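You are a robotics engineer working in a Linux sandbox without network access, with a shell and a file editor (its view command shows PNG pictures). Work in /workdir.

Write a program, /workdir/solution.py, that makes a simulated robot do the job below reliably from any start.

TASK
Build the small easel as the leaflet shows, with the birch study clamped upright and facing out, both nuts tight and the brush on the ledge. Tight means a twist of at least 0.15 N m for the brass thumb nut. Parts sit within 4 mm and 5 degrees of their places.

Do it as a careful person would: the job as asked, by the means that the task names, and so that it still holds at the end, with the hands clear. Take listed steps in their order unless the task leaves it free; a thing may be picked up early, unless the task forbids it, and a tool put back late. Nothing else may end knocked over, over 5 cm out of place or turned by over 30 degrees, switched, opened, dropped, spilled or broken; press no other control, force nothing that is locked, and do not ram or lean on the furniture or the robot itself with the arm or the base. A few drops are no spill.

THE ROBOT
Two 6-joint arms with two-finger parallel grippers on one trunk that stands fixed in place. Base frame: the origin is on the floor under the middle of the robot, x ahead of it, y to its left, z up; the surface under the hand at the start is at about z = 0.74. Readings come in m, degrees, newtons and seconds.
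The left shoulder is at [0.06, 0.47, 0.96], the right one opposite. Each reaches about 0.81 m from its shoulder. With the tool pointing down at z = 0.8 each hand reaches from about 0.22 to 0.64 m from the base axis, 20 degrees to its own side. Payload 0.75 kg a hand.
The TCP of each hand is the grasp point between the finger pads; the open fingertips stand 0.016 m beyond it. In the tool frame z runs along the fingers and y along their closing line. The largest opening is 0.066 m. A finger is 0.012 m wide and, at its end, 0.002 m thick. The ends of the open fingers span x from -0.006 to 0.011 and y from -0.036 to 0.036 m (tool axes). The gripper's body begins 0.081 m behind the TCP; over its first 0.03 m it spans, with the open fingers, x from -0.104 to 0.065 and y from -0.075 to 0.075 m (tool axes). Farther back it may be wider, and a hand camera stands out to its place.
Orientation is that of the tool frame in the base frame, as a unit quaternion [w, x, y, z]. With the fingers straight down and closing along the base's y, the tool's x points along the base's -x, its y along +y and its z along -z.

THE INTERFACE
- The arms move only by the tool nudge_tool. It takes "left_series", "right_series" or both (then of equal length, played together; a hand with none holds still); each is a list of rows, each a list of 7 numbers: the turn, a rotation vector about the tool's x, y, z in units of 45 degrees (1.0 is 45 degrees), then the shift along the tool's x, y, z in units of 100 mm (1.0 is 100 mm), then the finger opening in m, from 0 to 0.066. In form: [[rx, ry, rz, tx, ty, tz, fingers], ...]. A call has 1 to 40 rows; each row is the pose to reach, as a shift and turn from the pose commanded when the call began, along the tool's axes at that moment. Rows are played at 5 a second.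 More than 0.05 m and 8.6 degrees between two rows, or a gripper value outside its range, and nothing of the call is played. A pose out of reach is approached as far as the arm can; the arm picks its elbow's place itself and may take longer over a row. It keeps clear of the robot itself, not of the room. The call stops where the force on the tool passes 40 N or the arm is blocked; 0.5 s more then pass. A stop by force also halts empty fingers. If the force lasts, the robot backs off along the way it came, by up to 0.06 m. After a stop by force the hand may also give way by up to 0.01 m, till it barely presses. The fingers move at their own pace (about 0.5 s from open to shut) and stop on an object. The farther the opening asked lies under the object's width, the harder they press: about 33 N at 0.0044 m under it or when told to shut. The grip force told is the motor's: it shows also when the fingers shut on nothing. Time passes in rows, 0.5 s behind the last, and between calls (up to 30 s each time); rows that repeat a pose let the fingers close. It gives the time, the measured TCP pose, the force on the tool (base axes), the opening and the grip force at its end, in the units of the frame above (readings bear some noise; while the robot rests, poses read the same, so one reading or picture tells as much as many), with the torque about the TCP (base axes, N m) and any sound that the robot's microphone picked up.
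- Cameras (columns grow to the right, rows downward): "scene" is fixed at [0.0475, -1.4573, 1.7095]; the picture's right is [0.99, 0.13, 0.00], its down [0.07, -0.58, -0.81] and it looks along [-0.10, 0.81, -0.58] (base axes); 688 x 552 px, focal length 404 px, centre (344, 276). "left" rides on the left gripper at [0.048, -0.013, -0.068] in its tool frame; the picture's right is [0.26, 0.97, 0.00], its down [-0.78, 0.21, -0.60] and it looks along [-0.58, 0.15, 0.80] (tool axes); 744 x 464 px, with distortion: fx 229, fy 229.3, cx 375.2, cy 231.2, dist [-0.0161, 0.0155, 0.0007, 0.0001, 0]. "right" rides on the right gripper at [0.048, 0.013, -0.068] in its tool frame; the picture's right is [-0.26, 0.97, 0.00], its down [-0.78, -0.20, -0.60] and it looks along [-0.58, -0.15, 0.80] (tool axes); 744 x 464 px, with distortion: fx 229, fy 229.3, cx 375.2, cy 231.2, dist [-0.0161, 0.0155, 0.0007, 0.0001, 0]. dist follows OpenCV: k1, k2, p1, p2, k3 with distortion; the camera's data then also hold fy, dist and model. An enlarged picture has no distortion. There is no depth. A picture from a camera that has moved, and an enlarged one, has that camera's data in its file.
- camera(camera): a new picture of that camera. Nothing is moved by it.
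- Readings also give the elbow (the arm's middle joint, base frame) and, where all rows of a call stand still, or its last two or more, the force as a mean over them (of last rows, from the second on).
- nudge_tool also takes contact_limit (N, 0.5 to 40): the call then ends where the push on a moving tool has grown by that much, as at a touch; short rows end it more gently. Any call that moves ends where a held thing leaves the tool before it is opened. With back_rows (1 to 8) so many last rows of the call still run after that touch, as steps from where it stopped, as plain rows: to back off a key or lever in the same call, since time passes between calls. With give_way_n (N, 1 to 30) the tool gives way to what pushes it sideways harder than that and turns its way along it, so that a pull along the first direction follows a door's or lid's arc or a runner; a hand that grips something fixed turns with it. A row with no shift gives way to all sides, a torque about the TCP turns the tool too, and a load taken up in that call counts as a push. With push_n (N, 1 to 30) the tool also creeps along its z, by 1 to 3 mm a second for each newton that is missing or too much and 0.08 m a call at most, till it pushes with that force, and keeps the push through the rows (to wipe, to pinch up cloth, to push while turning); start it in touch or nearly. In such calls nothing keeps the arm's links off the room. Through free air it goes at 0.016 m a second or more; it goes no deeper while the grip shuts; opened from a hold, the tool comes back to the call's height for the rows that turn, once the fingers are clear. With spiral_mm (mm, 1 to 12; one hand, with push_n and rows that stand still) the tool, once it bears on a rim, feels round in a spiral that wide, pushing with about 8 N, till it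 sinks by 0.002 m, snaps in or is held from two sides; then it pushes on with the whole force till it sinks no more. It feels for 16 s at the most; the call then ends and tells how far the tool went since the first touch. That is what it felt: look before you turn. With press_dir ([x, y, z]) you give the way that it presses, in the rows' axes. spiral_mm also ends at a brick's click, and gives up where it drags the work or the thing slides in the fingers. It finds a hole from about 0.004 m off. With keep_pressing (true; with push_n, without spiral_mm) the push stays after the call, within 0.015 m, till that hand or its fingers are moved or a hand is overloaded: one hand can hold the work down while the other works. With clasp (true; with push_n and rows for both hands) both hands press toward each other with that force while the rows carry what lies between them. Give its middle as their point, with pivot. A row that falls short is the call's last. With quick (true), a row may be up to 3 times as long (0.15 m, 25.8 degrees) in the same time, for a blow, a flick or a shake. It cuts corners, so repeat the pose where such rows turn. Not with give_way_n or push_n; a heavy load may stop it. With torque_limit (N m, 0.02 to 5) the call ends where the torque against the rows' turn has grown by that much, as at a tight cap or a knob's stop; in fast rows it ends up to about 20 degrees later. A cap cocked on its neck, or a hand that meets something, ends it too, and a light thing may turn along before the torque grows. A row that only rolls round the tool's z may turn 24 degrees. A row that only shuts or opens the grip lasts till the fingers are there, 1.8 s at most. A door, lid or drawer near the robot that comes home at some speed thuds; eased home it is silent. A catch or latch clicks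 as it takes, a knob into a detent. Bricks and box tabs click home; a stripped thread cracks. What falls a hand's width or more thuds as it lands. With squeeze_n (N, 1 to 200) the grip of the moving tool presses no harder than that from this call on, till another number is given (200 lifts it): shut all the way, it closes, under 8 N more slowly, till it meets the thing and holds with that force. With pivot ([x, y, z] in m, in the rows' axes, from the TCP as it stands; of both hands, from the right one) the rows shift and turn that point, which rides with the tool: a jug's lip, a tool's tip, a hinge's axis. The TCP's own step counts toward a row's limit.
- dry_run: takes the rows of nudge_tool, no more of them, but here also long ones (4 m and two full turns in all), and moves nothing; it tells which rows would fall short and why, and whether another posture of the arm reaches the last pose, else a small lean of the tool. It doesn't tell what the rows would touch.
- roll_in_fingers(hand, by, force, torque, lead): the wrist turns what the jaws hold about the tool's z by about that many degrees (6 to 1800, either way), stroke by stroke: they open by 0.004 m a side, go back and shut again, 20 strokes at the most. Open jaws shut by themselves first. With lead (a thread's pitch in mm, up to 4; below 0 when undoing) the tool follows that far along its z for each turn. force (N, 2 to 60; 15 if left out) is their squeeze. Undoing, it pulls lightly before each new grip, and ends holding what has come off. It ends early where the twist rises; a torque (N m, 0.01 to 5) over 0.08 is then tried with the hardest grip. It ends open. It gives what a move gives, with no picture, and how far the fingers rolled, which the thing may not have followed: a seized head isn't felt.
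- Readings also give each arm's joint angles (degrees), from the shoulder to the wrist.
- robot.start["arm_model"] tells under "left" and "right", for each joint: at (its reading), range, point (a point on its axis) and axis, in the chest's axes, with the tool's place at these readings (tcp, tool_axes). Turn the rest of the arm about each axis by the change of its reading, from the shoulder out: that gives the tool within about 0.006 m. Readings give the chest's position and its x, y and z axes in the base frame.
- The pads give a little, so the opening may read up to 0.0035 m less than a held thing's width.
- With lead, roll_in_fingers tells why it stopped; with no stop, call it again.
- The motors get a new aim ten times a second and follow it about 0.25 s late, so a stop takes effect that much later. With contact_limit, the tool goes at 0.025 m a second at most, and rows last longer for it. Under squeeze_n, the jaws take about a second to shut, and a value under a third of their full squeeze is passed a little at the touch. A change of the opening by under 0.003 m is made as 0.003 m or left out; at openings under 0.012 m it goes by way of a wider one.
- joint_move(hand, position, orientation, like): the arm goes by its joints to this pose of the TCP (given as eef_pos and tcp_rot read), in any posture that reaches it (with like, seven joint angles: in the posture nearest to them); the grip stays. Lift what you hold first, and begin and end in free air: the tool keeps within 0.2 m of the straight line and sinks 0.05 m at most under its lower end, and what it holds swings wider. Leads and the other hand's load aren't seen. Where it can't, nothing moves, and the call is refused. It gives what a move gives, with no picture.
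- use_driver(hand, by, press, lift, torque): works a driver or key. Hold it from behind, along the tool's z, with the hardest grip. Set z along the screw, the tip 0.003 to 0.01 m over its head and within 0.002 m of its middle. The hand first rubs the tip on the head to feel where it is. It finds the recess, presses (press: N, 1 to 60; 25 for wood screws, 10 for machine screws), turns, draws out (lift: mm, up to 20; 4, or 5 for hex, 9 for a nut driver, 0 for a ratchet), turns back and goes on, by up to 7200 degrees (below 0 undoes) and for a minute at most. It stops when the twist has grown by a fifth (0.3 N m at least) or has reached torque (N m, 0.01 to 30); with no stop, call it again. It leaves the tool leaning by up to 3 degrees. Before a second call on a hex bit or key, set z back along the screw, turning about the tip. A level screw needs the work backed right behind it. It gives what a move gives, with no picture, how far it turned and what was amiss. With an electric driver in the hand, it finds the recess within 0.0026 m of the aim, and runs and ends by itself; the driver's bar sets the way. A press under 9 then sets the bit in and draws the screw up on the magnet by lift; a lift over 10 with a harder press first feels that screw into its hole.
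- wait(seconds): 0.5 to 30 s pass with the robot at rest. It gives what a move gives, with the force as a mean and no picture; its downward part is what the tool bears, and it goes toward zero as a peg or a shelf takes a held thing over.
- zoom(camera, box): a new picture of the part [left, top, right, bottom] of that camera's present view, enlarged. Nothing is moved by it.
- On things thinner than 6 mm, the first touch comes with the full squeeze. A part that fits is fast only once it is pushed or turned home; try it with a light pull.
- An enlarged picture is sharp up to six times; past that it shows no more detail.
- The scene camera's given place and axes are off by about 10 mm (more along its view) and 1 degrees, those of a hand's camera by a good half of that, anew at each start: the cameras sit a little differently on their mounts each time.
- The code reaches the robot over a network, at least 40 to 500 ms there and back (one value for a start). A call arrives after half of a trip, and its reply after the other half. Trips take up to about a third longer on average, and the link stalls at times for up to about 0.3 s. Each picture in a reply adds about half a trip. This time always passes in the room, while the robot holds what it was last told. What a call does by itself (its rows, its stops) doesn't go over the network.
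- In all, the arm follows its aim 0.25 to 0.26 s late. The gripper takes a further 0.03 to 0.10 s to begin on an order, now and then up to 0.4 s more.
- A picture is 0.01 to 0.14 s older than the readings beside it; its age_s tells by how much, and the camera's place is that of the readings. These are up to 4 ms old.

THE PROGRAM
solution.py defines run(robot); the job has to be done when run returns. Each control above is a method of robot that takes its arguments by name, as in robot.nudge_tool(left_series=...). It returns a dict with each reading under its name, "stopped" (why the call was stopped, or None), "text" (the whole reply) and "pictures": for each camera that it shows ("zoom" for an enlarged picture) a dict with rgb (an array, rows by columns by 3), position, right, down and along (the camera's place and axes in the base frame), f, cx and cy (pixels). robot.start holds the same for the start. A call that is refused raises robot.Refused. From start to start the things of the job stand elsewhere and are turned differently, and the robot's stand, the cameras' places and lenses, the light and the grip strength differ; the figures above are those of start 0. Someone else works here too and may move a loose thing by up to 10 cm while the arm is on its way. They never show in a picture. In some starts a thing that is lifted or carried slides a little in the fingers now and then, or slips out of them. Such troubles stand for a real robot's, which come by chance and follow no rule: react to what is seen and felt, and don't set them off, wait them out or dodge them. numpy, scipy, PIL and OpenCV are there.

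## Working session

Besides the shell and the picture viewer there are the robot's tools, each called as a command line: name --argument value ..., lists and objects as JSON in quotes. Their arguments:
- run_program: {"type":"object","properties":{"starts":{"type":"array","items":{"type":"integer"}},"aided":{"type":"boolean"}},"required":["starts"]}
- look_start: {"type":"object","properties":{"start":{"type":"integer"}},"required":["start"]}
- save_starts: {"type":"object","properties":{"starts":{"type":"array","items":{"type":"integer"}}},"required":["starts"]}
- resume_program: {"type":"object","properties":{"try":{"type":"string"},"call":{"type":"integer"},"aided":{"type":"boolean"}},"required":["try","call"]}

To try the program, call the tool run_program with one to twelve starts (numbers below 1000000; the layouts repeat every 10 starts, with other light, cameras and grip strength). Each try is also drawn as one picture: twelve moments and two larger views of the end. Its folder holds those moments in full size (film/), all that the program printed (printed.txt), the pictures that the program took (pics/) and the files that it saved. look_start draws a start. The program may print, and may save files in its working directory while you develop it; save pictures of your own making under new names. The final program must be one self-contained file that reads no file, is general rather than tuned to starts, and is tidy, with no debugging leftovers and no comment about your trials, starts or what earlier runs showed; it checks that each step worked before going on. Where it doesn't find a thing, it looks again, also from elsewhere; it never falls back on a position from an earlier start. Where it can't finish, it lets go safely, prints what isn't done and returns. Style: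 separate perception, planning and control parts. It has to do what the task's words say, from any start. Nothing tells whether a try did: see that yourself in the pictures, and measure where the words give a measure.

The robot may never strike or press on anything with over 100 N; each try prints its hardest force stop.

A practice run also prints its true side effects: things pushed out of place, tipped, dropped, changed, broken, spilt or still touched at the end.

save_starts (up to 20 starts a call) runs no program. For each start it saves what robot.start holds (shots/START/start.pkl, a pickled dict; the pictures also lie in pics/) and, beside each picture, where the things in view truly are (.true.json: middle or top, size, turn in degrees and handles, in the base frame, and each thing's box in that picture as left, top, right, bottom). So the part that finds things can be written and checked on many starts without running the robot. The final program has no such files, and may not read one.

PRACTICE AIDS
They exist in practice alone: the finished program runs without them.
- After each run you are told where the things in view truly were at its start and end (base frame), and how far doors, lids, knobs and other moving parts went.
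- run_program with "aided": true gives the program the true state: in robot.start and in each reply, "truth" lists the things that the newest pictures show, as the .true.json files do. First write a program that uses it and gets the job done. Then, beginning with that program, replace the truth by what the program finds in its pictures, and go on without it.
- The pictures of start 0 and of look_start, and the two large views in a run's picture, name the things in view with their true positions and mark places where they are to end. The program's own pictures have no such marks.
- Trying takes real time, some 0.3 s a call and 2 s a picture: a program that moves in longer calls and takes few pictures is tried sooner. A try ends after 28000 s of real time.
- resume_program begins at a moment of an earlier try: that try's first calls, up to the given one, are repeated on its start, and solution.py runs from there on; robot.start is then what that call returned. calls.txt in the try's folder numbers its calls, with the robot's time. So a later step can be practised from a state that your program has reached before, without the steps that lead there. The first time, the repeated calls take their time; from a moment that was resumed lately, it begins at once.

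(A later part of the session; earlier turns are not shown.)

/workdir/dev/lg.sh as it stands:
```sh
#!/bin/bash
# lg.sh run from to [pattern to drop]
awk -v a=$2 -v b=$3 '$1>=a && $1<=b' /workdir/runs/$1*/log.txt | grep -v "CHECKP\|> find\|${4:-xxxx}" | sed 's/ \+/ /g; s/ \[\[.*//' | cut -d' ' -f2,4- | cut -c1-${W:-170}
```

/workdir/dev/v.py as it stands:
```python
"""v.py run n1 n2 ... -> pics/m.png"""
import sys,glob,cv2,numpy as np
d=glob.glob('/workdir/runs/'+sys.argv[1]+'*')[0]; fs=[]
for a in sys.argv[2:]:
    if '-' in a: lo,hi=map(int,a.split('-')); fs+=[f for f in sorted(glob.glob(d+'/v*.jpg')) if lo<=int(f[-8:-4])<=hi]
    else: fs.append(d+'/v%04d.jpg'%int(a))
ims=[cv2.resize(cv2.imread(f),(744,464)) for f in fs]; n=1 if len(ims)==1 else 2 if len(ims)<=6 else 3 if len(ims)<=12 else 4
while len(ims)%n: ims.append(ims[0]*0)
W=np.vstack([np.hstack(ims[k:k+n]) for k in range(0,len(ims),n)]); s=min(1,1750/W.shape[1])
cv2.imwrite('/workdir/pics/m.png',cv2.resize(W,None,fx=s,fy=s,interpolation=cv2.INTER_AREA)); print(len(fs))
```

```bash
cd /workdir; W=170 dev/lg.sh 032_start50 492 565 "> watch\|> park\|= \|move\|see" | cut -c1-130; echo; W=150 dev/lg.sh 032_start58 205 245 "> watch\|> park"
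```

```text
492 * rail offs [ 0.3 -0.1 29.8 -0. -0.1 30.2] turn [-0.2 -0. -0.2] doubt 0.68 pinch [ 0.4 -52.8 9.8] z [ 0.2 50.4 27.3]
492 > lower 0.0180
495 * rail offs [ 0.5 0.3 17.7 0.4 0.3 18.2] turn [-0.2 -0.1 -0.1] doubt 0.79 pinch [ 0.4 -52.9 9.8] z [ 0.3 50.4 27.3]
495 > lower -0.0030
498 * rail offs [ 0.4 -1.8 5.4 0.4 -1.8 4.1] turn [ 0.6 -0.7 -0. ] doubt 0.83 pinch [ 0.4 -52.8 9.7] z [ 0.4 50.4 27.3]
498 > lower -0.0030
501 * rail offs [ 1.9 -2.1 5.4 0.9 -2.1 3.6] turn [ 0.7 -0.7 -0.4] doubt 0.85 pinch [ 0.3 -52.9 9.8] z [ 0.4 50.3 27.4]
505 * rail offs [-0.2 -0.2 59.3 -0. -0.2 58. ] turn [ 0.5 0.5 -0.3] doubt 0.62 pinch [ 0.4 -52.7 9.4] z [ 0.3 50.4 27.2]
505 > line_up 0.0500
508 * rail offs [ 0.3 -0. 48.4 0.3 -0. 48.5] turn [-0. 0.5 -0.4] doubt 0.53 pinch [ 0.4 -52.6 9.7] z [ 0.2 50.4 27.3]
508 > lower 0.0370
511 * rail offs [-0.9 1.3 37.2 -0.2 1.3 37.1] turn [ 0.1 0.4 -0. ] doubt 0.67 pinch [ 0.6 -52.8 9.6] z [ 0.3 50.4 27.2]
511 > line_up 0.0310
517 * rail offs [ 1.2 -0.8 30.2 0.7 -0.8 30.3] turn [-0. 0. -0.3] doubt 0.68 pinch [ 0.5 -52.9 9.7] z [ 0.1 50.4 27.3]
521 * rail offs [ 0.3 -0.2 30.4 0.3 -0.2 30.7] turn [-0.1 0.1 -0.1] doubt 0.62 pinch [ 0.4 -52.9 9.9] z [ 0.1 50.4 27.3]
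521 > lower 0.0180
524 * rail offs [ 0.9 0.3 17. 0.6 0.3 16.9] turn [ 0. -0.3 -0.2] doubt 0.77 pinch [ 0.3 -52.8 10. ] z [-0. 50.3 27.4]
524 > lower -0.0030
527 * rail offs [-0.5 -0.9 6.5 -0.7 -0.9 4. ] turn [ 1. -0.7 -0.1] doubt 1.16 pinch [ 0.4 -52.9 9.6] z [ 0.3 50.4 27.2]
527 > lower -0.0030
530 * rail offs [ 0.7 -1.3 3.7 0.6 -1.3 2.1] turn [ 0.6 -0.5 -0. ] doubt 0.89 pinch [ 0.5 -52.9 9.6] z [ 0.4 50.4 27.2]
534 * rail offs [ 3. -0.4 57. -0.1 -0.3 57.5] turn [-0.2 0.4 -1.9] doubt 1.21 pinch [ 0.6 -53.1 9.7] z [-0.9 50.2 27.7]
534 > line_up 0.0500
538 * rail offs [-1.3 -0.4 49.2 0.9 -0.4 48.9] turn [0.1 0.1 0.3] doubt 0.60 pinch [ 0.2 -52.7 10. ] z [-0.1 50.3 27.5]
543 * rail offs [ 0.5 0.3 50.2 0.1 0.3 50. ] turn [ 0.1 -0. -0.7] doubt 0.55 pinch [ 0.2 -52.7 10. ] z [-0.1 50.3 27.5]
543 > lower 0.0370
546 * rail offs [-1.5 1. 36.6 -0.7 1. 37. ] turn [-0.2 -0.1 0.1] doubt 0.79 pinch [ 0.4 -53.1 10.4] z [ 0. 50.2 27.6]
546 > line_up 0.0310
549 * rail offs [-0. 0.4 30.9 0.2 0.4 30.8] turn [ 0. 0. -0.1] doubt 0.72 pinch [ 0.5 -53.3 10.3] z [ 0. 50.3 27.5]
549 > lower 0.0180
552 * rail offs [-0.1 0.4 19. 0.3 0.4 18.3] turn [ 0.3 -0.2 0.1] doubt 0.80 pinch [ 0.6 -53.1 10.2] z [ 0.3 50.3 27.5]
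552 > lower -0.0030
555 * rail offs [ 0. -0.5 5.8 -0.1 -0.5 4.1] turn [ 0.7 -1. -0.1] doubt 0.83 pinch [ 0.5 -53.1 10.1] z [ 0.3 50.2 27.6]
555 > lower -0.0030
558 * rail offs [ 0.1 -0.9 5.4 0.1 -0.9 3.3] turn [ 0.8 -0.8 -0. ] doubt 0.86 pinch [ 0.4 -52.9 9.9] z [ 0.4 50.3 27.5]
563 * rail offs [ 0.8 -0.2 62.5 0.3 -0.2 61.4] turn [ 0.4 0.2 -0.7] doubt 0.68 pinch [ 0.4 -52.8 10. ] z [ 0.1 50.3 27.4]
563 TROUBLE the rail does not go down
565 PLAN rail [right,pinch[ 0.4 -52.8 10. ] z[0. 0.9 0.5] y[ 1. -0. 0.],hand over 1.0] [ 22. 23. 78. 67. 94. -129.]
565 > hand_over right rail hand over 1.0

205 see 205 right base 0.80/436 BAD-upright 1 0.52/118 BAD-upright 2 0.52/195 ledge 0.71/824
205 * ledge offs [ -0.3 -0.1 134.2 -0. -0.1 134.4] turn [-0.1 -0.1 -0.1] doubt 0.74 pinch [-13.8 35.1 10.3] z [ 0.3 -55.1 -15.8]
205 > lower 0.0990
206 move left 35mm contact err [0.4 0.3 0.9] 0.3deg F [ 1.2 -0.4 0.7] w 57.4
207 see 207 left base 0.88/149 upright 1 0.85/166 BAD-upright 2 0.60/72 ledge 0.61/208
208 see 208 right base 0.78/364 upright 1 0.60/166 upright 2 0.58/256 ledge 0.77/788
208 * ledge offs [ 0.2 -0. 100.5 0.2 -0. 100. ] turn [ 0.2 -0.3 0.1] doubt 0.50 pinch [-13.9 35.2 10.2] z [ 0.3 -55.1 -15.7]
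208 > lower 0.0650
209 move left 35mm contact err [-0.1 -0.1 1.6] 0.3deg F [ 1.9 -1.3 -0.3] w 57.4
210 see 210 left base 0.91/219 upright 1 0.81/189 upright 2 0.63/67 ledge 0.62/207
211 see 211 right base 0.70/314 upright 1 0.69/194 upright 2 0.66/257 ledge 0.69/732
211 * ledge offs [-0.3 0.1 66.7 -0.3 0.1 66.8] turn [-0. -0.3 0.1] doubt 0.37 pinch [-13.9 35.3 10.3] z [ 0.3 -55.1 -15.7]
211 > lower 0.0310
212 move left 36mm contact err [ 0.3 0.5 -0.1] 0.2deg F [1.7 0.2 0.5] w 57.4
213 see 213 left base 0.71/280 upright 1 0.74/155 upright 2 0.90/20 ledge 0.60/203
214 see 214 right base 0.88/399 upright 1 0.70/121 BAD-upright 2 0.51/268/s0.18 ledge 0.71/638
214 * ledge offs [ 0.3 -2.3 30.8 1.8 -2.3 31. ] turn [-0.1 -0.1 0.8] doubt 3.05 pinch [-13.9 35.3 10.3] z [ 0.3 -55.1 -15.7]
214 > lower -0.0030
215 move left 34mm contact err [ 0.9 -2.7 3.3] 0.3deg F [-4.3 0.8 2. ] w 57.4
216 see 216 left BAD-base 0.48/158/s0.25 upright 1 0.78/95 ledge 0.61/151
217 see 217 right base 0.95/427 BAD-upright 1 0.53/56/s0.21 upright 2 0.65/193 ledge 0.74/564
217 * ledge offs [0.4 0.3 0.7 5. 0.2 1.8] turn [-0.5 -0.2 1.9] doubt 4.33 pinch [-14. 35.1 10.1] z [ 0.2 -55.1 -15.8]
217 > let_go left
219 grip left 66.0 -> 66.0 0.0
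220 move left 95mm contact err [ 0.5 -0.4 1. ] 0.2deg F [ 4.8 -2.2 -3.5] w 66.0
221 see 221 left base 0.63/269 ledge 0.67/114
222 see 222 right base 0.96/382 ledge 0.74/572
222 > visit ledge
223 move right 197mm err [-0. -0.2 0.4] 0.3deg F [-2.5 -3.1 0.3] w 66.0
224 see 224 right base 0.91/209 ledge 0.77/766
224 TROUBLE the ledge does not sit in its place
225 see 225 left base 0.77/414
225 PLAN ledge [right,pinch[-13.8 -35. 7.5] z[ 0. 0.9 -0.4] y[-1. -0. -0.],seat 2.2] [ 28. 50. 86. 90. 59. -121.]
225 > reach_for right ledge pinch[-13.8 -35. 7.5] z[ 0. 0.9 -0.4] y[-1. -0. -0.]
226 move right 116mm err [ 0.6 -1.1 -0.2] 0.4deg F [0.4 0.5 1.3] w 66.0
226 grip right 66.0 -> 66.0 0.0
227 see 227 right base 0.68/273 BAD-ledge 0.59/165/s0.23
227 > visit ledge
228 move right 148mm err [-0.6 0.8 0.3] 0.2deg F [-3.5 -4.1 -0.5] w 66.0
229 see 229 right base 0.95/246 ledge 0.74/796
229 TROUBLE the ledge does not show from the hand
230 see 230 left base 0.76/409
230 PLAN ledge [right,pinch[-13.8 -35. 7.5] z[ 0. 0.9 -0.4] y[-1. -0. -0.],seat 3.0] [ 28. 50. 86. 90. 59. -120.]
230 > reach_for right ledge pinch[-13.8 -35. 7.5] z[ 0. 0.9 -0.4] y[-1. -0. -0.]
231 move right 148mm err [-0.1 -1. 1.2] 0.3deg F [-2.6 -1. 2.1] w 66.0
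231 grip right 66.0 -> 66.0 0.2
232 see 232 right base 0.68/271 BAD-ledge 0.60/163/s0.15
232 > visit ledge
233 move right 151mm err [-1.1 0.3 -0.2] 0.2deg F [-3.1 -4.7 0. ] w 66.0
234 see 234 right base 0.87/205 ledge 0.73/1096
234 TROUBLE the ledge does not show from the hand
235 see 235 left base 0.75/399
235 PLAN ledge [right,pinch[-13.8 -70. 7.5] z[ 0. 0.7 -0.7] y[1. 0. 0.],seat 4.1] [28. 44. 83. 58. 54. 85.]
235 > reach_for right ledge pinch[-13.8 -70. 7.5] z[ 0. 0.7 -0.7] y[1. 0. 0.]
237 move right 144mm err [ 0.6 0. -0.2] 0.2deg F [-3.9 -1.1 1.1] w 66.0
237 grip right 66.0 -> 66.0 0.1
238 move right 15mm err [ 0.3 -1. 0.4] 0.4deg F [-2.9 -1.9 1.2] w 66.0
239 see 239 right base 0.88/263 ledge 0.64/505/s0.17
240 move right 31mm err [ 0. -1.1 -0.3] 0.4deg F [-4. -1.3 1.9] w 66.0
241 see 241 right base 0.99/147 BAD-ledge 0.64/352/s0.07
242 move right 21mm err [0.8 0.3 0.2] 0.3deg F [-4.1 -2.6 0.6] w 66.0
243 grip right 0.0 -> 57.6 33.1
243 PLAN ledge [right,pinch[-13.8 -70. 7.5] z[ 0. 0.7 -0.7] y[ 1. 0. -0.],seat 1.6] [28. 44. 83. 59. 54. 85.]
244 move left 216mm err [ 0.1 -0.2 -1.9] 0.3deg F [ 3.5 -2.8 -1.5] w 66.0
245 see 245 right base 0.93/156 upright 2 0.67/60 ledge 0.70/297
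```

```bash
cd /workdir; python dev/v.py 032_start50 500 501 557 558
```

```text
4
```

View /workdir/pics/m.png

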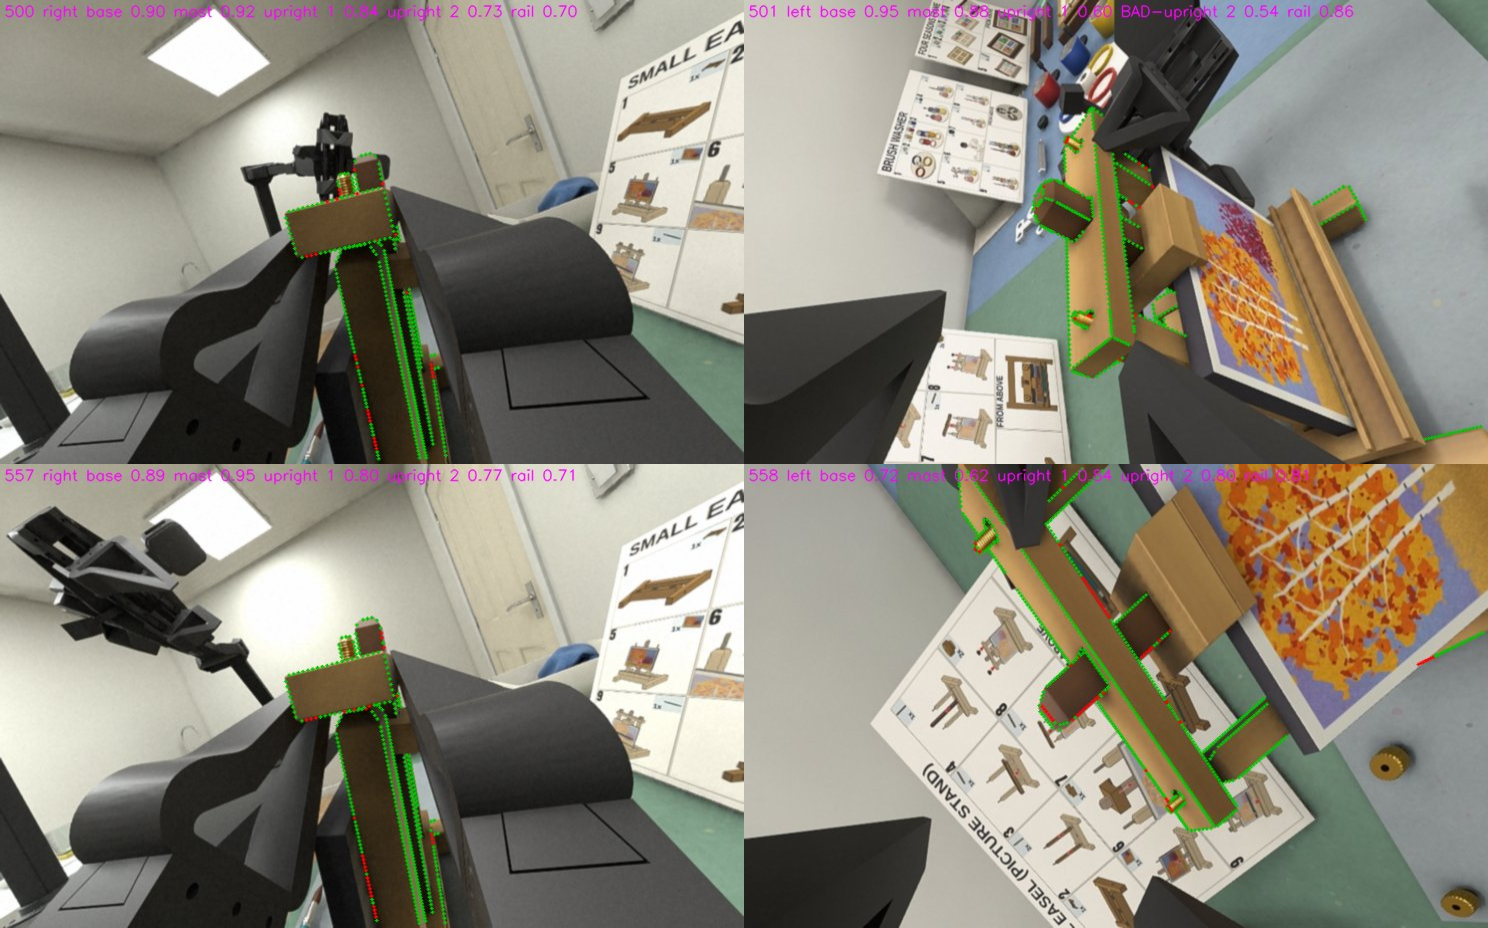

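```bash
cd /workdir && ls && wc -l src/*.py && ls runs | tail -15 && ls backup
```

```text
backup
dev
pics
runs
shots
solution.py
src
start0
   129 src/a_geometry.py
   133 src/b_shape.py
   184 src/c_parts.py
    82 src/d_linkage.py
   222 src/e_edges.py
   138 src/f_tracker.py
   108 src/g_finder.py
   220 src/h_eyes.py
   164 src/i_space.py
   132 src/j_grasps.py
   393 src/k_planner.py
   191 src/m_arm.py
   205 src/n_skills.py
   102 src/o_seating.py
    71 src/oa_dragging.py
   102 src/ob_screwing.py
   255 src/p_job.py
  2831 total
031_start45
031_start46
031_start47
031_start48
031_start49
032_start50
032_start51
032_start52
032_start53
032_start54
032_start55
032_start56
032_start57
032_start58
032_start59
src_0
src_1
src_2
src_3
src_4
src_5
src_6
src_7
```

```bash
cd /workdir && cat src/oa_*.py src/ob_*.py src/p_*.py
```

```text
# ============================================================================
# CONTROL 4: dragging a part that stays on what bears it
# ============================================================================

# pulls: the usual and the hardest pull in newtons. stage: the longest way between two looks.
# turns: how far the hand may turn about the room's axes to steer the part. follows: the share of that turn which the part takes.
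Drag = collections.namedtuple("Drag", "pulls stage turns follows")
DRAGS = {"base": Drag((6.5, 14), 0.035, np.array([0, 0, 20]), 0.7), "study": Drag((1.5, 2.5), 0.009, np.array([0, 3, 4]), 0.3)}


class Dragging:
    """Pulls a pinched part along in short stages. It learns how hard the part drags, since the soft arm gives way to that."""

    def __init__(self, handling, side, name):
        self.handling, self.tracker, self.side, self.name = handling, handling.tracker, side, name
        self.arm, self.drag, self.bearer = handling.arms[side], DRAGS[name], handling.tracker.parent[name]
        self.first, self.friction = self.arm.tool(), self.drag.pulls[0]

    def pinch(self):
        return apply(self.arm.tool(), PINCH)

    def wrist(self):
        return turn_of(self.arm.tool() @ inv(self.first))

    def pull(self, step, wrist):
        """Shifts the pinch by a level step, and brings the hand to a turn."""
        tracker, arm, before, turned = self.tracker, self.arm, self.pinch(), self.wrist()
        goal, direction = np.r_[(before + step)[:2], apply(self.first, PINCH)[2]], unit(step)
        if not arm.line(pose(turn(wrist) @ self.first, goal) @ shift(*-PINCH), 1.5 * CREEP, free=False, force=self.friction * direction):
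            raise Trouble(f"the {self.name} is stuck")
        short, angles = (goal - self.pinch()) @ direction, tracker.angles(self.side)
        give = np.radians(arm.give(angles, direction)) @ (arm.tool()[:3, :3] @ ARM.jacobian(angles)[:3]).T
        self.friction = np.clip(self.friction + 0.6 * short / (give @ direction), 0, self.drag.pulls[1])
        went = shift(*((self.pinch() - before) * [1, 1, 0]))
        went = went @ shift(*before) @ turn(self.drag.follows * (self.wrist() - turned) * (self.drag.turns > 0)) @ shift(*-before)
        tracker.local[self.name] = inv(tracker.place(self.bearer)) @ went @ tracker.place(self.name)
        carry = adjoint(inv(tracker.place(self.name)) @ shift(*self.pinch()))
        tracker.loosen(self.name, carry @ spread((1, 1, 0.4), (0.3, 0.3, 0.7 + 50 * np.linalg.norm(step))) @ carry.T)

    def inspect(self):
        eyes, names, seen = self.handling.eyes, ["base", "study"], set()
        for side in (OTHER[self.side], self.side):
            seen |= eyes.look(side, names, np.vstack([eyes.whole(name, 0.02) for name in names]), set(names) - seen)
        if self.name not in seen:
            raise Trouble(f"the {self.name} is out of sight")

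    def towards(self, goal):
        """One stage towards a pose of the part. If the part stays where it is, the next pull is harder; after the hardest, it is drawn back."""
        tracker, (usual, hardest) = self.tracker, self.drag.pulls
        before, friction, move = tracker.local[self.name], self.friction, tracker.place(self.bearer) @ goal @ inv(tracker.place(self.name))
        wrist = np.clip(self.wrist() + np.clip(turn_of(move), -6, 6), -self.drag.turns, self.drag.turns)
        step = (apply(move, self.pinch()) - self.pinch()) * [1, 1, 0]
        length = min(np.linalg.norm(step), self.drag.stage)
        self.pull(length * unit(step), wrist)
        self.inspect()
        if apart(before, tracker.local[self.name])[0] < 0.3 * length:
            self.friction = min(max(self.friction, friction + (hardest - usual) / 6), hardest)
            if friction == hardest and length > 0.5 * self.drag.stage:
                self.friction = usual
                self.pull(-0.008 * unit(step), wrist)
                raise Trouble(f"the {self.name} does not slide")

    def along(self, places, tolerance):
        """Drags the part through closely spaced poses, in the axes of what bears it, till it is within tolerance of the last."""
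        for _ in range(len(places) // 3 + 7):
            ways = np.linalg.norm((places - self.tracker.local[self.name])[:, :2, 3], axis=1)
            if ways[-1] < tolerance:
                return
            self.towards(places[min(ways.argmin() + 3, len(places) - 1)])


# ============================================================================
# CONTROL 5: turning a nut down on its stud
# ============================================================================

PITCH, STROKE = 0.001, 250
RESISTING, TIGHT = 0.07, 0.21


class Screwing:
    """Turns a nut that sits on its stud, stroke by stroke from straight above, till the wrist feels that it is tight."""

    def __init__(self, handling, name):
        self.handling, self.tracker, self.name = handling, handling.tracker, name
        self.post = handling.planner.posts(name, self.tracker.local[name])[0]
        self.arm = min(handling.arms.values(), key=lambda arm: (arm.fingers > 0, strain(arm.solve(self.rolls())).min()))
        self.side, self.idle, self.small_steps = self.arm.side, [0.06], 0

    def axis(self):
        """A pose at the foot of the nut, with its z along the stud."""
        return pose(self.tracker.place(self.post), self.tracker.place(self.name)[:3, 3])

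    def turned(self, tool, angles, lead=0.0):
        axis = self.axis()
        return np.array([axis @ rz(-angle) @ shift(z=-lead * angle / 360) @ inv(axis) @ tool for angle in angles])

    def rolls(self):
        """The tool's poses all round the nut."""
        return self.turned(self.axis() @ shift(z=0.007) @ ry(180) @ shift(*-NUT_PINCH), np.arange(0, 360, 3))

    def first_tool(self):
        """The one in which a stroke begins."""
        tools = self.rolls()
        return tools[np.nan_to_num(np.abs(self.arm.solve(tools)[:, 5] + STROKE / 2), nan=np.inf).argmin()]

    def roll(self):
        return self.tracker.angles(self.side)[5]

    def height(self):
        return self.tracker.belief("rail", self.name)[0][2, 3] - shape_of("rail").size[2]

    def twist(self):
        """The torque of the wrist on the nut."""
        return -read_pose(self.arm.reply, self.side)[:3, 2] @ self.arm.reply[self.side + "_wrist_torque"]

    def sweep(self, tools, **options):
        path = self.arm.solve(tools)
        if not np.isfinite(path).all():
            raise Trouble(f"the {self.side} arm cannot turn the {self.name}")
        return self.arm.follow(path, FAST, free=False, **options)

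    def stroke(self):
        """Turns the gripped nut as far as the wrist goes, in small steps where it resists. Tells whether it is tight."""
        first, width = self.arm.tool(), self.tracker.opening[self.side]
        ahead = np.arange(3, STROKE / 2 - self.roll(), 3)
        way = 3 * np.logical_and.accumulate(np.isfinite(self.arm.solve(self.turned(first, ahead).reshape(-1, 4, 4))[:, 0])).sum()
        turned = twist = 0
        while turned < way - 3 and self.tracker.opening[self.side] > width - 0.0018:
            step, limit = (3, {}) if self.small_steps else ((way - turned) / np.ceil((way - turned) / 90), {"torque_limit": 0.12})
            roll, angles = self.roll(), turned + np.linspace(0, step, 2 + int(step / 5))
            free = self.sweep(self.turned(first, angles, PITCH), force=-2 * self.axis()[:3, 2], **limit)
            turned += step if free else max(0, self.roll() - roll)
            before, twist = twist, self.twist() - np.median(self.idle)
            if twist > TIGHT + 0.06 or before + twist > 2 * TIGHT:
                return True
            self.small_steps = 4 if not free or twist > RESISTING else max(0, self.small_steps - 1)
            self.idle += [self.twist()] * (not self.small_steps)
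        self.tracker.local[self.name] = self.tracker.local[self.name] @ shift(z=-PITCH * turned / 360)
        return False

    def inspect(self):
        eyes = self.handling.eyes
        if self.name not in eyes.look(self.side, ["rail", self.post, self.name], eyes.whole(self.name, 0.02), [self.post, self.name]):
            raise Trouble(f"the {self.name} is not seen on its stud")

    def regrip(self):
        """Opens the fingers, turns them back, and shuts them on the nut again."""
        arm = self.arm
        if self.tracker.opening[self.side] < NUT_WIDTH - 0.005:
            raise Trouble(f"the fingers have slid off the {self.name}")
        arm.relax()
        arm.grip(NUT_WIDTH + 0.012)
        self.sweep(self.turned(self.first_tool(), np.linspace(self.roll() + STROKE / 2, 0, 50)))
        self.inspect()
        if arm.settle(self.first_tool(), 0.0012) > 0.003 or abs(arm.grip(0) - NUT_WIDTH) > 0.002:
            raise Trouble(f"the fingers did not close on the {self.name}")

    def run(self):
        self.handling.make_way(self.side, self.rolls()[::10])
        if self.arm.fingers > 0:
            self.handling.close_on(self.side, self.name, Grasps([inv(self.tracker.place(self.name)) @ self.first_tool()], [NUT_WIDTH], [0]))
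        for _ in range(18):
            if self.stroke():
                self.handling.let_go(self.side)
                self.tracker.loosen(self.name, spread((0.3, 0.3, 1.5), 0.3))
                self.inspect()
                if self.height() < 0.003:
                    return
                break
            self.regrip()
        raise Trouble(f"the {self.name} does not go down its thread")


# ============================================================================
# THE JOB
# ============================================================================


class Job(Handling):
    def __init__(self, robot):
        super().__init__(robot)
        self.tight = set()

    # ---- trying till it works

    @contextlib.contextmanager
    def attempt(self, action):
        """Tells the planner whether an action worked."""
        self.planner.setbacks[action] += 1
        yield
        self.planner.setbacks.clear()

    def recover(self):
        """Frees the hands that carry nothing, and makes sure of where the easel stands."""
        for side, arm in self.arms.items():
            name = self.tracker.held(side)
            if name and not arm.holds():
                self.tracker.forget(name)
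            if arm.fingers == 0 and not self.tracker.held(side):
                self.let_go(side)
        if self.tracker.knows("base") and not (any(self.sight(side, "base") for side in SIDES) or self.visit("base")):
            self.tracker.forget("base")
        self.find(["base"])

    def persist(self, what, done, step, tries=14):
        troubled, searches = False, 0
        for _ in range(tries):
            try:
                if troubled:
                    self.recover()
                troubled = False
                if done():
                    return
                step()
            except (Trouble, self.robot.Refused) as trouble:
                troubled, searches = True, searches + isinstance(trouble, Missing)
                if searches > 3:
                    raise
                print("Trying again:", trouble)
        if troubled or not done():
            raise Trouble(what)

    # ---- fitting parts

    def seat(self, side, name, step):
        tracker, seating = self.tracker, Seating(self, name, step.place)
        self.planner.tried[name].append(seating.tool(0))
        seating.run()
        if kind(name) == "nut":
            tracker.attach(name, "base")
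            return
        self.let_go(side)
        tracker.add(name, "base", inv(tracker.place("base")) @ seating.place(0), shape_of(name).spread(1.5, 1.2))
        if not [watcher for watcher in SIDES if self.sight(watcher, name)] or self.planner.progress(name) != "seated":
            self.locate(name)
        if self.planner.progress(name) != "seated":
            tracker.attach(name, "room")
            raise Trouble(f"the {name} does not sit in its place")

    def advance(self, name, steps=None):
        """Takes one step with a part towards its seat."""
        self.find(["base", name])
        held, progress = self.tracker.parent[name] in SIDES, self.planner.progress(name)
        if progress == "seated" and not held:
            return self.tracker.attach(name, "base")
        plan = self.planner.next_step(name, steps) if held else self.planner.first_step(name, steps)
        if not plan:
            self.planner.setbacks["no way"] += 1
            if not held:
                self.locate(name)
                self.eyes.rest(name)
            raise Trouble(f"there is no way to handle the {name}")
        side, grasp, step = plan
        with self.attempt(step.action if held else "pick up"):
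            if held:
                {"seat": self.seat, "hand over": self.hand_over, "lay": self.lay}[step.action](side, name, step)
            else:
                (self.take if progress == "entered" else self.pick_up)(side, name, grasp)

    def fitted(self, name):
        return self.tracker.parent.get(name) == "base"

    def fit(self, name):
        self.persist(f"the {name} is not fitted", lambda: self.fitted(name), lambda: self.advance(name))

    def screw_on(self, name):
        def step():
            if not any(map(self.tracker.held, SIDES)):
                self.easel_to_station(1.6)
            if self.fitted(name):
                Screwing(self, name).run()
                self.tight.add(name)
            else:
                self.advance(name)

        self.persist(f"the {name} is not tight", lambda: name in self.tight, step, 18)

    def make_handy(self, name):
        """Moves a nut that the finished frame would put out of reach."""
        later, lane = self.planner.foresee()

        def allowed(places, gap=0.025):
            clear = Obstacles([(SHAPES["base"], place) for place in lane[::3]]).gaps_of(shape_of(name), places) > gap
            return clear & later.handy(name, places)

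        def done():
            place = self.tracker.parent.get(name) == "room" and self.tracker.place(name)
            return np.any(place) and place[2, 2] > 0.97 and allowed(place[None], 0.005)[0]

        steps = functools.partial(self.planner.lay_aside, allowed=allowed), *self.planner.ways_down()
        with contextlib.suppress(Trouble):
            if not done():
                self.locate(name)
        with contextlib.suppress(Trouble):
            self.persist(f"the {name} is not put by", done, lambda: self.advance(name, steps), 8)
        self.put_down()

    def put_down(self):
        """Lays down what the hands hold."""
        for name in filter(None, [self.tracker.held(side) for side in SIDES]):
            self.persist(f"the {name} cannot be put down", lambda: self.tracker.parent.get(name) not in SIDES,
                         lambda: self.advance(name, self.planner.ways_down()), 5)

    # ---- dragging

    def drag(self, name, places, tolerance):
        """Drags a part through as many of some poses (in the axes of what bears it) as one grasp allows."""
        tracker = self.tracker
        bearer = tracker.parent[name]
        plan = self.planner.grasp_along(name, tracker.place(bearer) @ places)
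        if not plan:
            raise Trouble(f"there is no way to drag the {name}")
        side, grasp, count = plan
        with self.attempt("drag"):
            self.close_on(side, name, grasp)
            busy = [tracker.place(bearer) @ place @ grasp.poses[0] for place in places[count - 1::-3]]
            focus = middle_of(name, tracker.place(bearer) @ places[count // 2]) + 0.05 * EZ * (name == "base")
            self.watch(OTHER[side], focus, ["base", "study"], busy + [busy[0] @ shift(z=-STAND_OFF)], distances=(0.25, 0.45), elevations=(20, 65))
            dragging = Dragging(self, side, name)
            dragging.along(places[:count], tolerance if count == len(places) else DRAGS[name].stage / 3)
            self.let_go(side)
            dragging.inspect()

    def mark_home(self):
        """Notes where the easel stands before anything is dragged."""
        self.tracker.add("home", "base", np.eye(4), spread(0.01, 0.01))
        self.tracker.attach("home", "room")

    def centre_study(self, tolerance=0.0018):
        """Slides the study along the ledge till it is in front of the mast. Till its leading edge has passed
        the far upright, it is held off the posts by a turn about the near one."""
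        tracker, seat, pivot = self.tracker, SOCKETS @ FITTINGS_OF["study"].seats[0], shift(y=-POST_GAP)

        def done():
            tracker.loosen("study", SHAPES["study"].spread((0.5, 2, 0.3), 0.3))
            if not self.visit("study"):
                raise Trouble("the study is not seen")
            return abs(tracker.local["study"][1, 3]) < tolerance

        def step():
            offset = tracker.local["study"][1, 3]
            ways = np.linspace(offset, 0, 2 + int(abs(offset) / 0.0028))[1:]
            held_off = seat @ pivot @ rz(2.5) @ inv(pivot)
            self.drag("study", np.array([(held_off if y < -0.01 else seat @ ry(1.7)) @ shift(y=y) for y in ways]), 0.0012)

        self.persist("the study is not in the middle", done, step, 8)

    def easel_to_station(self, content=0.4):
        """Drags the easel to where an arm can get right above its studs. With each try, it is content with more strain."""
        tracker, planner, bounds = self.tracker, self.planner, itertools.count(content, 0.35)

        def step():
            lane = planner.lane(tracker.place("home"), planner.nut_costs)
            self.drag("base", lane[len(lane) > 1:], 0.01)

        self.persist("the studs are out of reach", lambda: planner.nut_costs(tracker.place("base")[None])[0] < next(bounds), step, 8)

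    def easel_home(self):
        """Drags the easel back to where it stood. With each try, it is content with being further off."""
        tracker, bounds = self.tracker, itertools.count(0.001, 0.003)

        def done():
            far, turned = apart(tracker.place("base"), tracker.place("home"))
            return far < max(next(bounds), 0.004) and turned < 4.5

        def step():
            home = tracker.place("home")
            lane = self.planner.lane(home, lambda places: 500 * np.linalg.norm((places - home)[:, :3, 3], axis=1))
            self.drag("base", lane[len(lane) > 1:], 0.0025)

        if tracker.knows("home"):
            self.persist("the easel is not back in its place", done, step, 8)

    def try_to(self, step, *arguments):
        """Does a step on which the later ones do not depend."""
        try:
            step(*arguments)
        except Trouble as trouble:
            print("Not done:", trouble)
            self.recover()

    # ---- the order of things

    def prepare(self):
        for side in SIDES:
            self.calibrate(side)
        for side in SIDES:
            self.eyes.survey(side, [])
        self.find(["base", *LOOSE_PARTS])

    def withdraw(self):
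        for side in SIDES + SIDES[:1]:
            self.park(side)

    def steps(self):
        yield self.prepare
        for name in NUTS:
            yield functools.partial(self.make_handy, name)
        for name in FRAME:
            yield functools.partial(self.fit, name)
            if name == "study":
                yield self.mark_home
                yield self.centre_study
        yield self.easel_to_station
        for name in NUTS:
            yield functools.partial(self.screw_on, name)
        yield functools.partial(self.try_to, self.easel_home)
        yield functools.partial(self.try_to, self.centre_study, 0.0026)
        yield functools.partial(self.fit, "brush")
        yield self.withdraw

    def give_up(self):
        """Leaves things as safe and tidy as it can, and tells what is missing."""
        for step in (self.recover, self.put_down, self.easel_home, self.withdraw):
            with contextlib.suppress(Trouble, self.robot.Refused):
                step()
        missing = [name for name in (*FRAME, "brush") if not self.fitted(name)] + [name for name in NUTS if name not in self.tight]
        print("Not in place or not tight:", ", ".join(missing) or "nothing")


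def run(robot):
    job = Job(robot)
    try:
        for step in job.steps():
            step()
    except (Trouble, robot.Refused) as trouble:
        print("Not done:", trouble)
        job.give_up()
```

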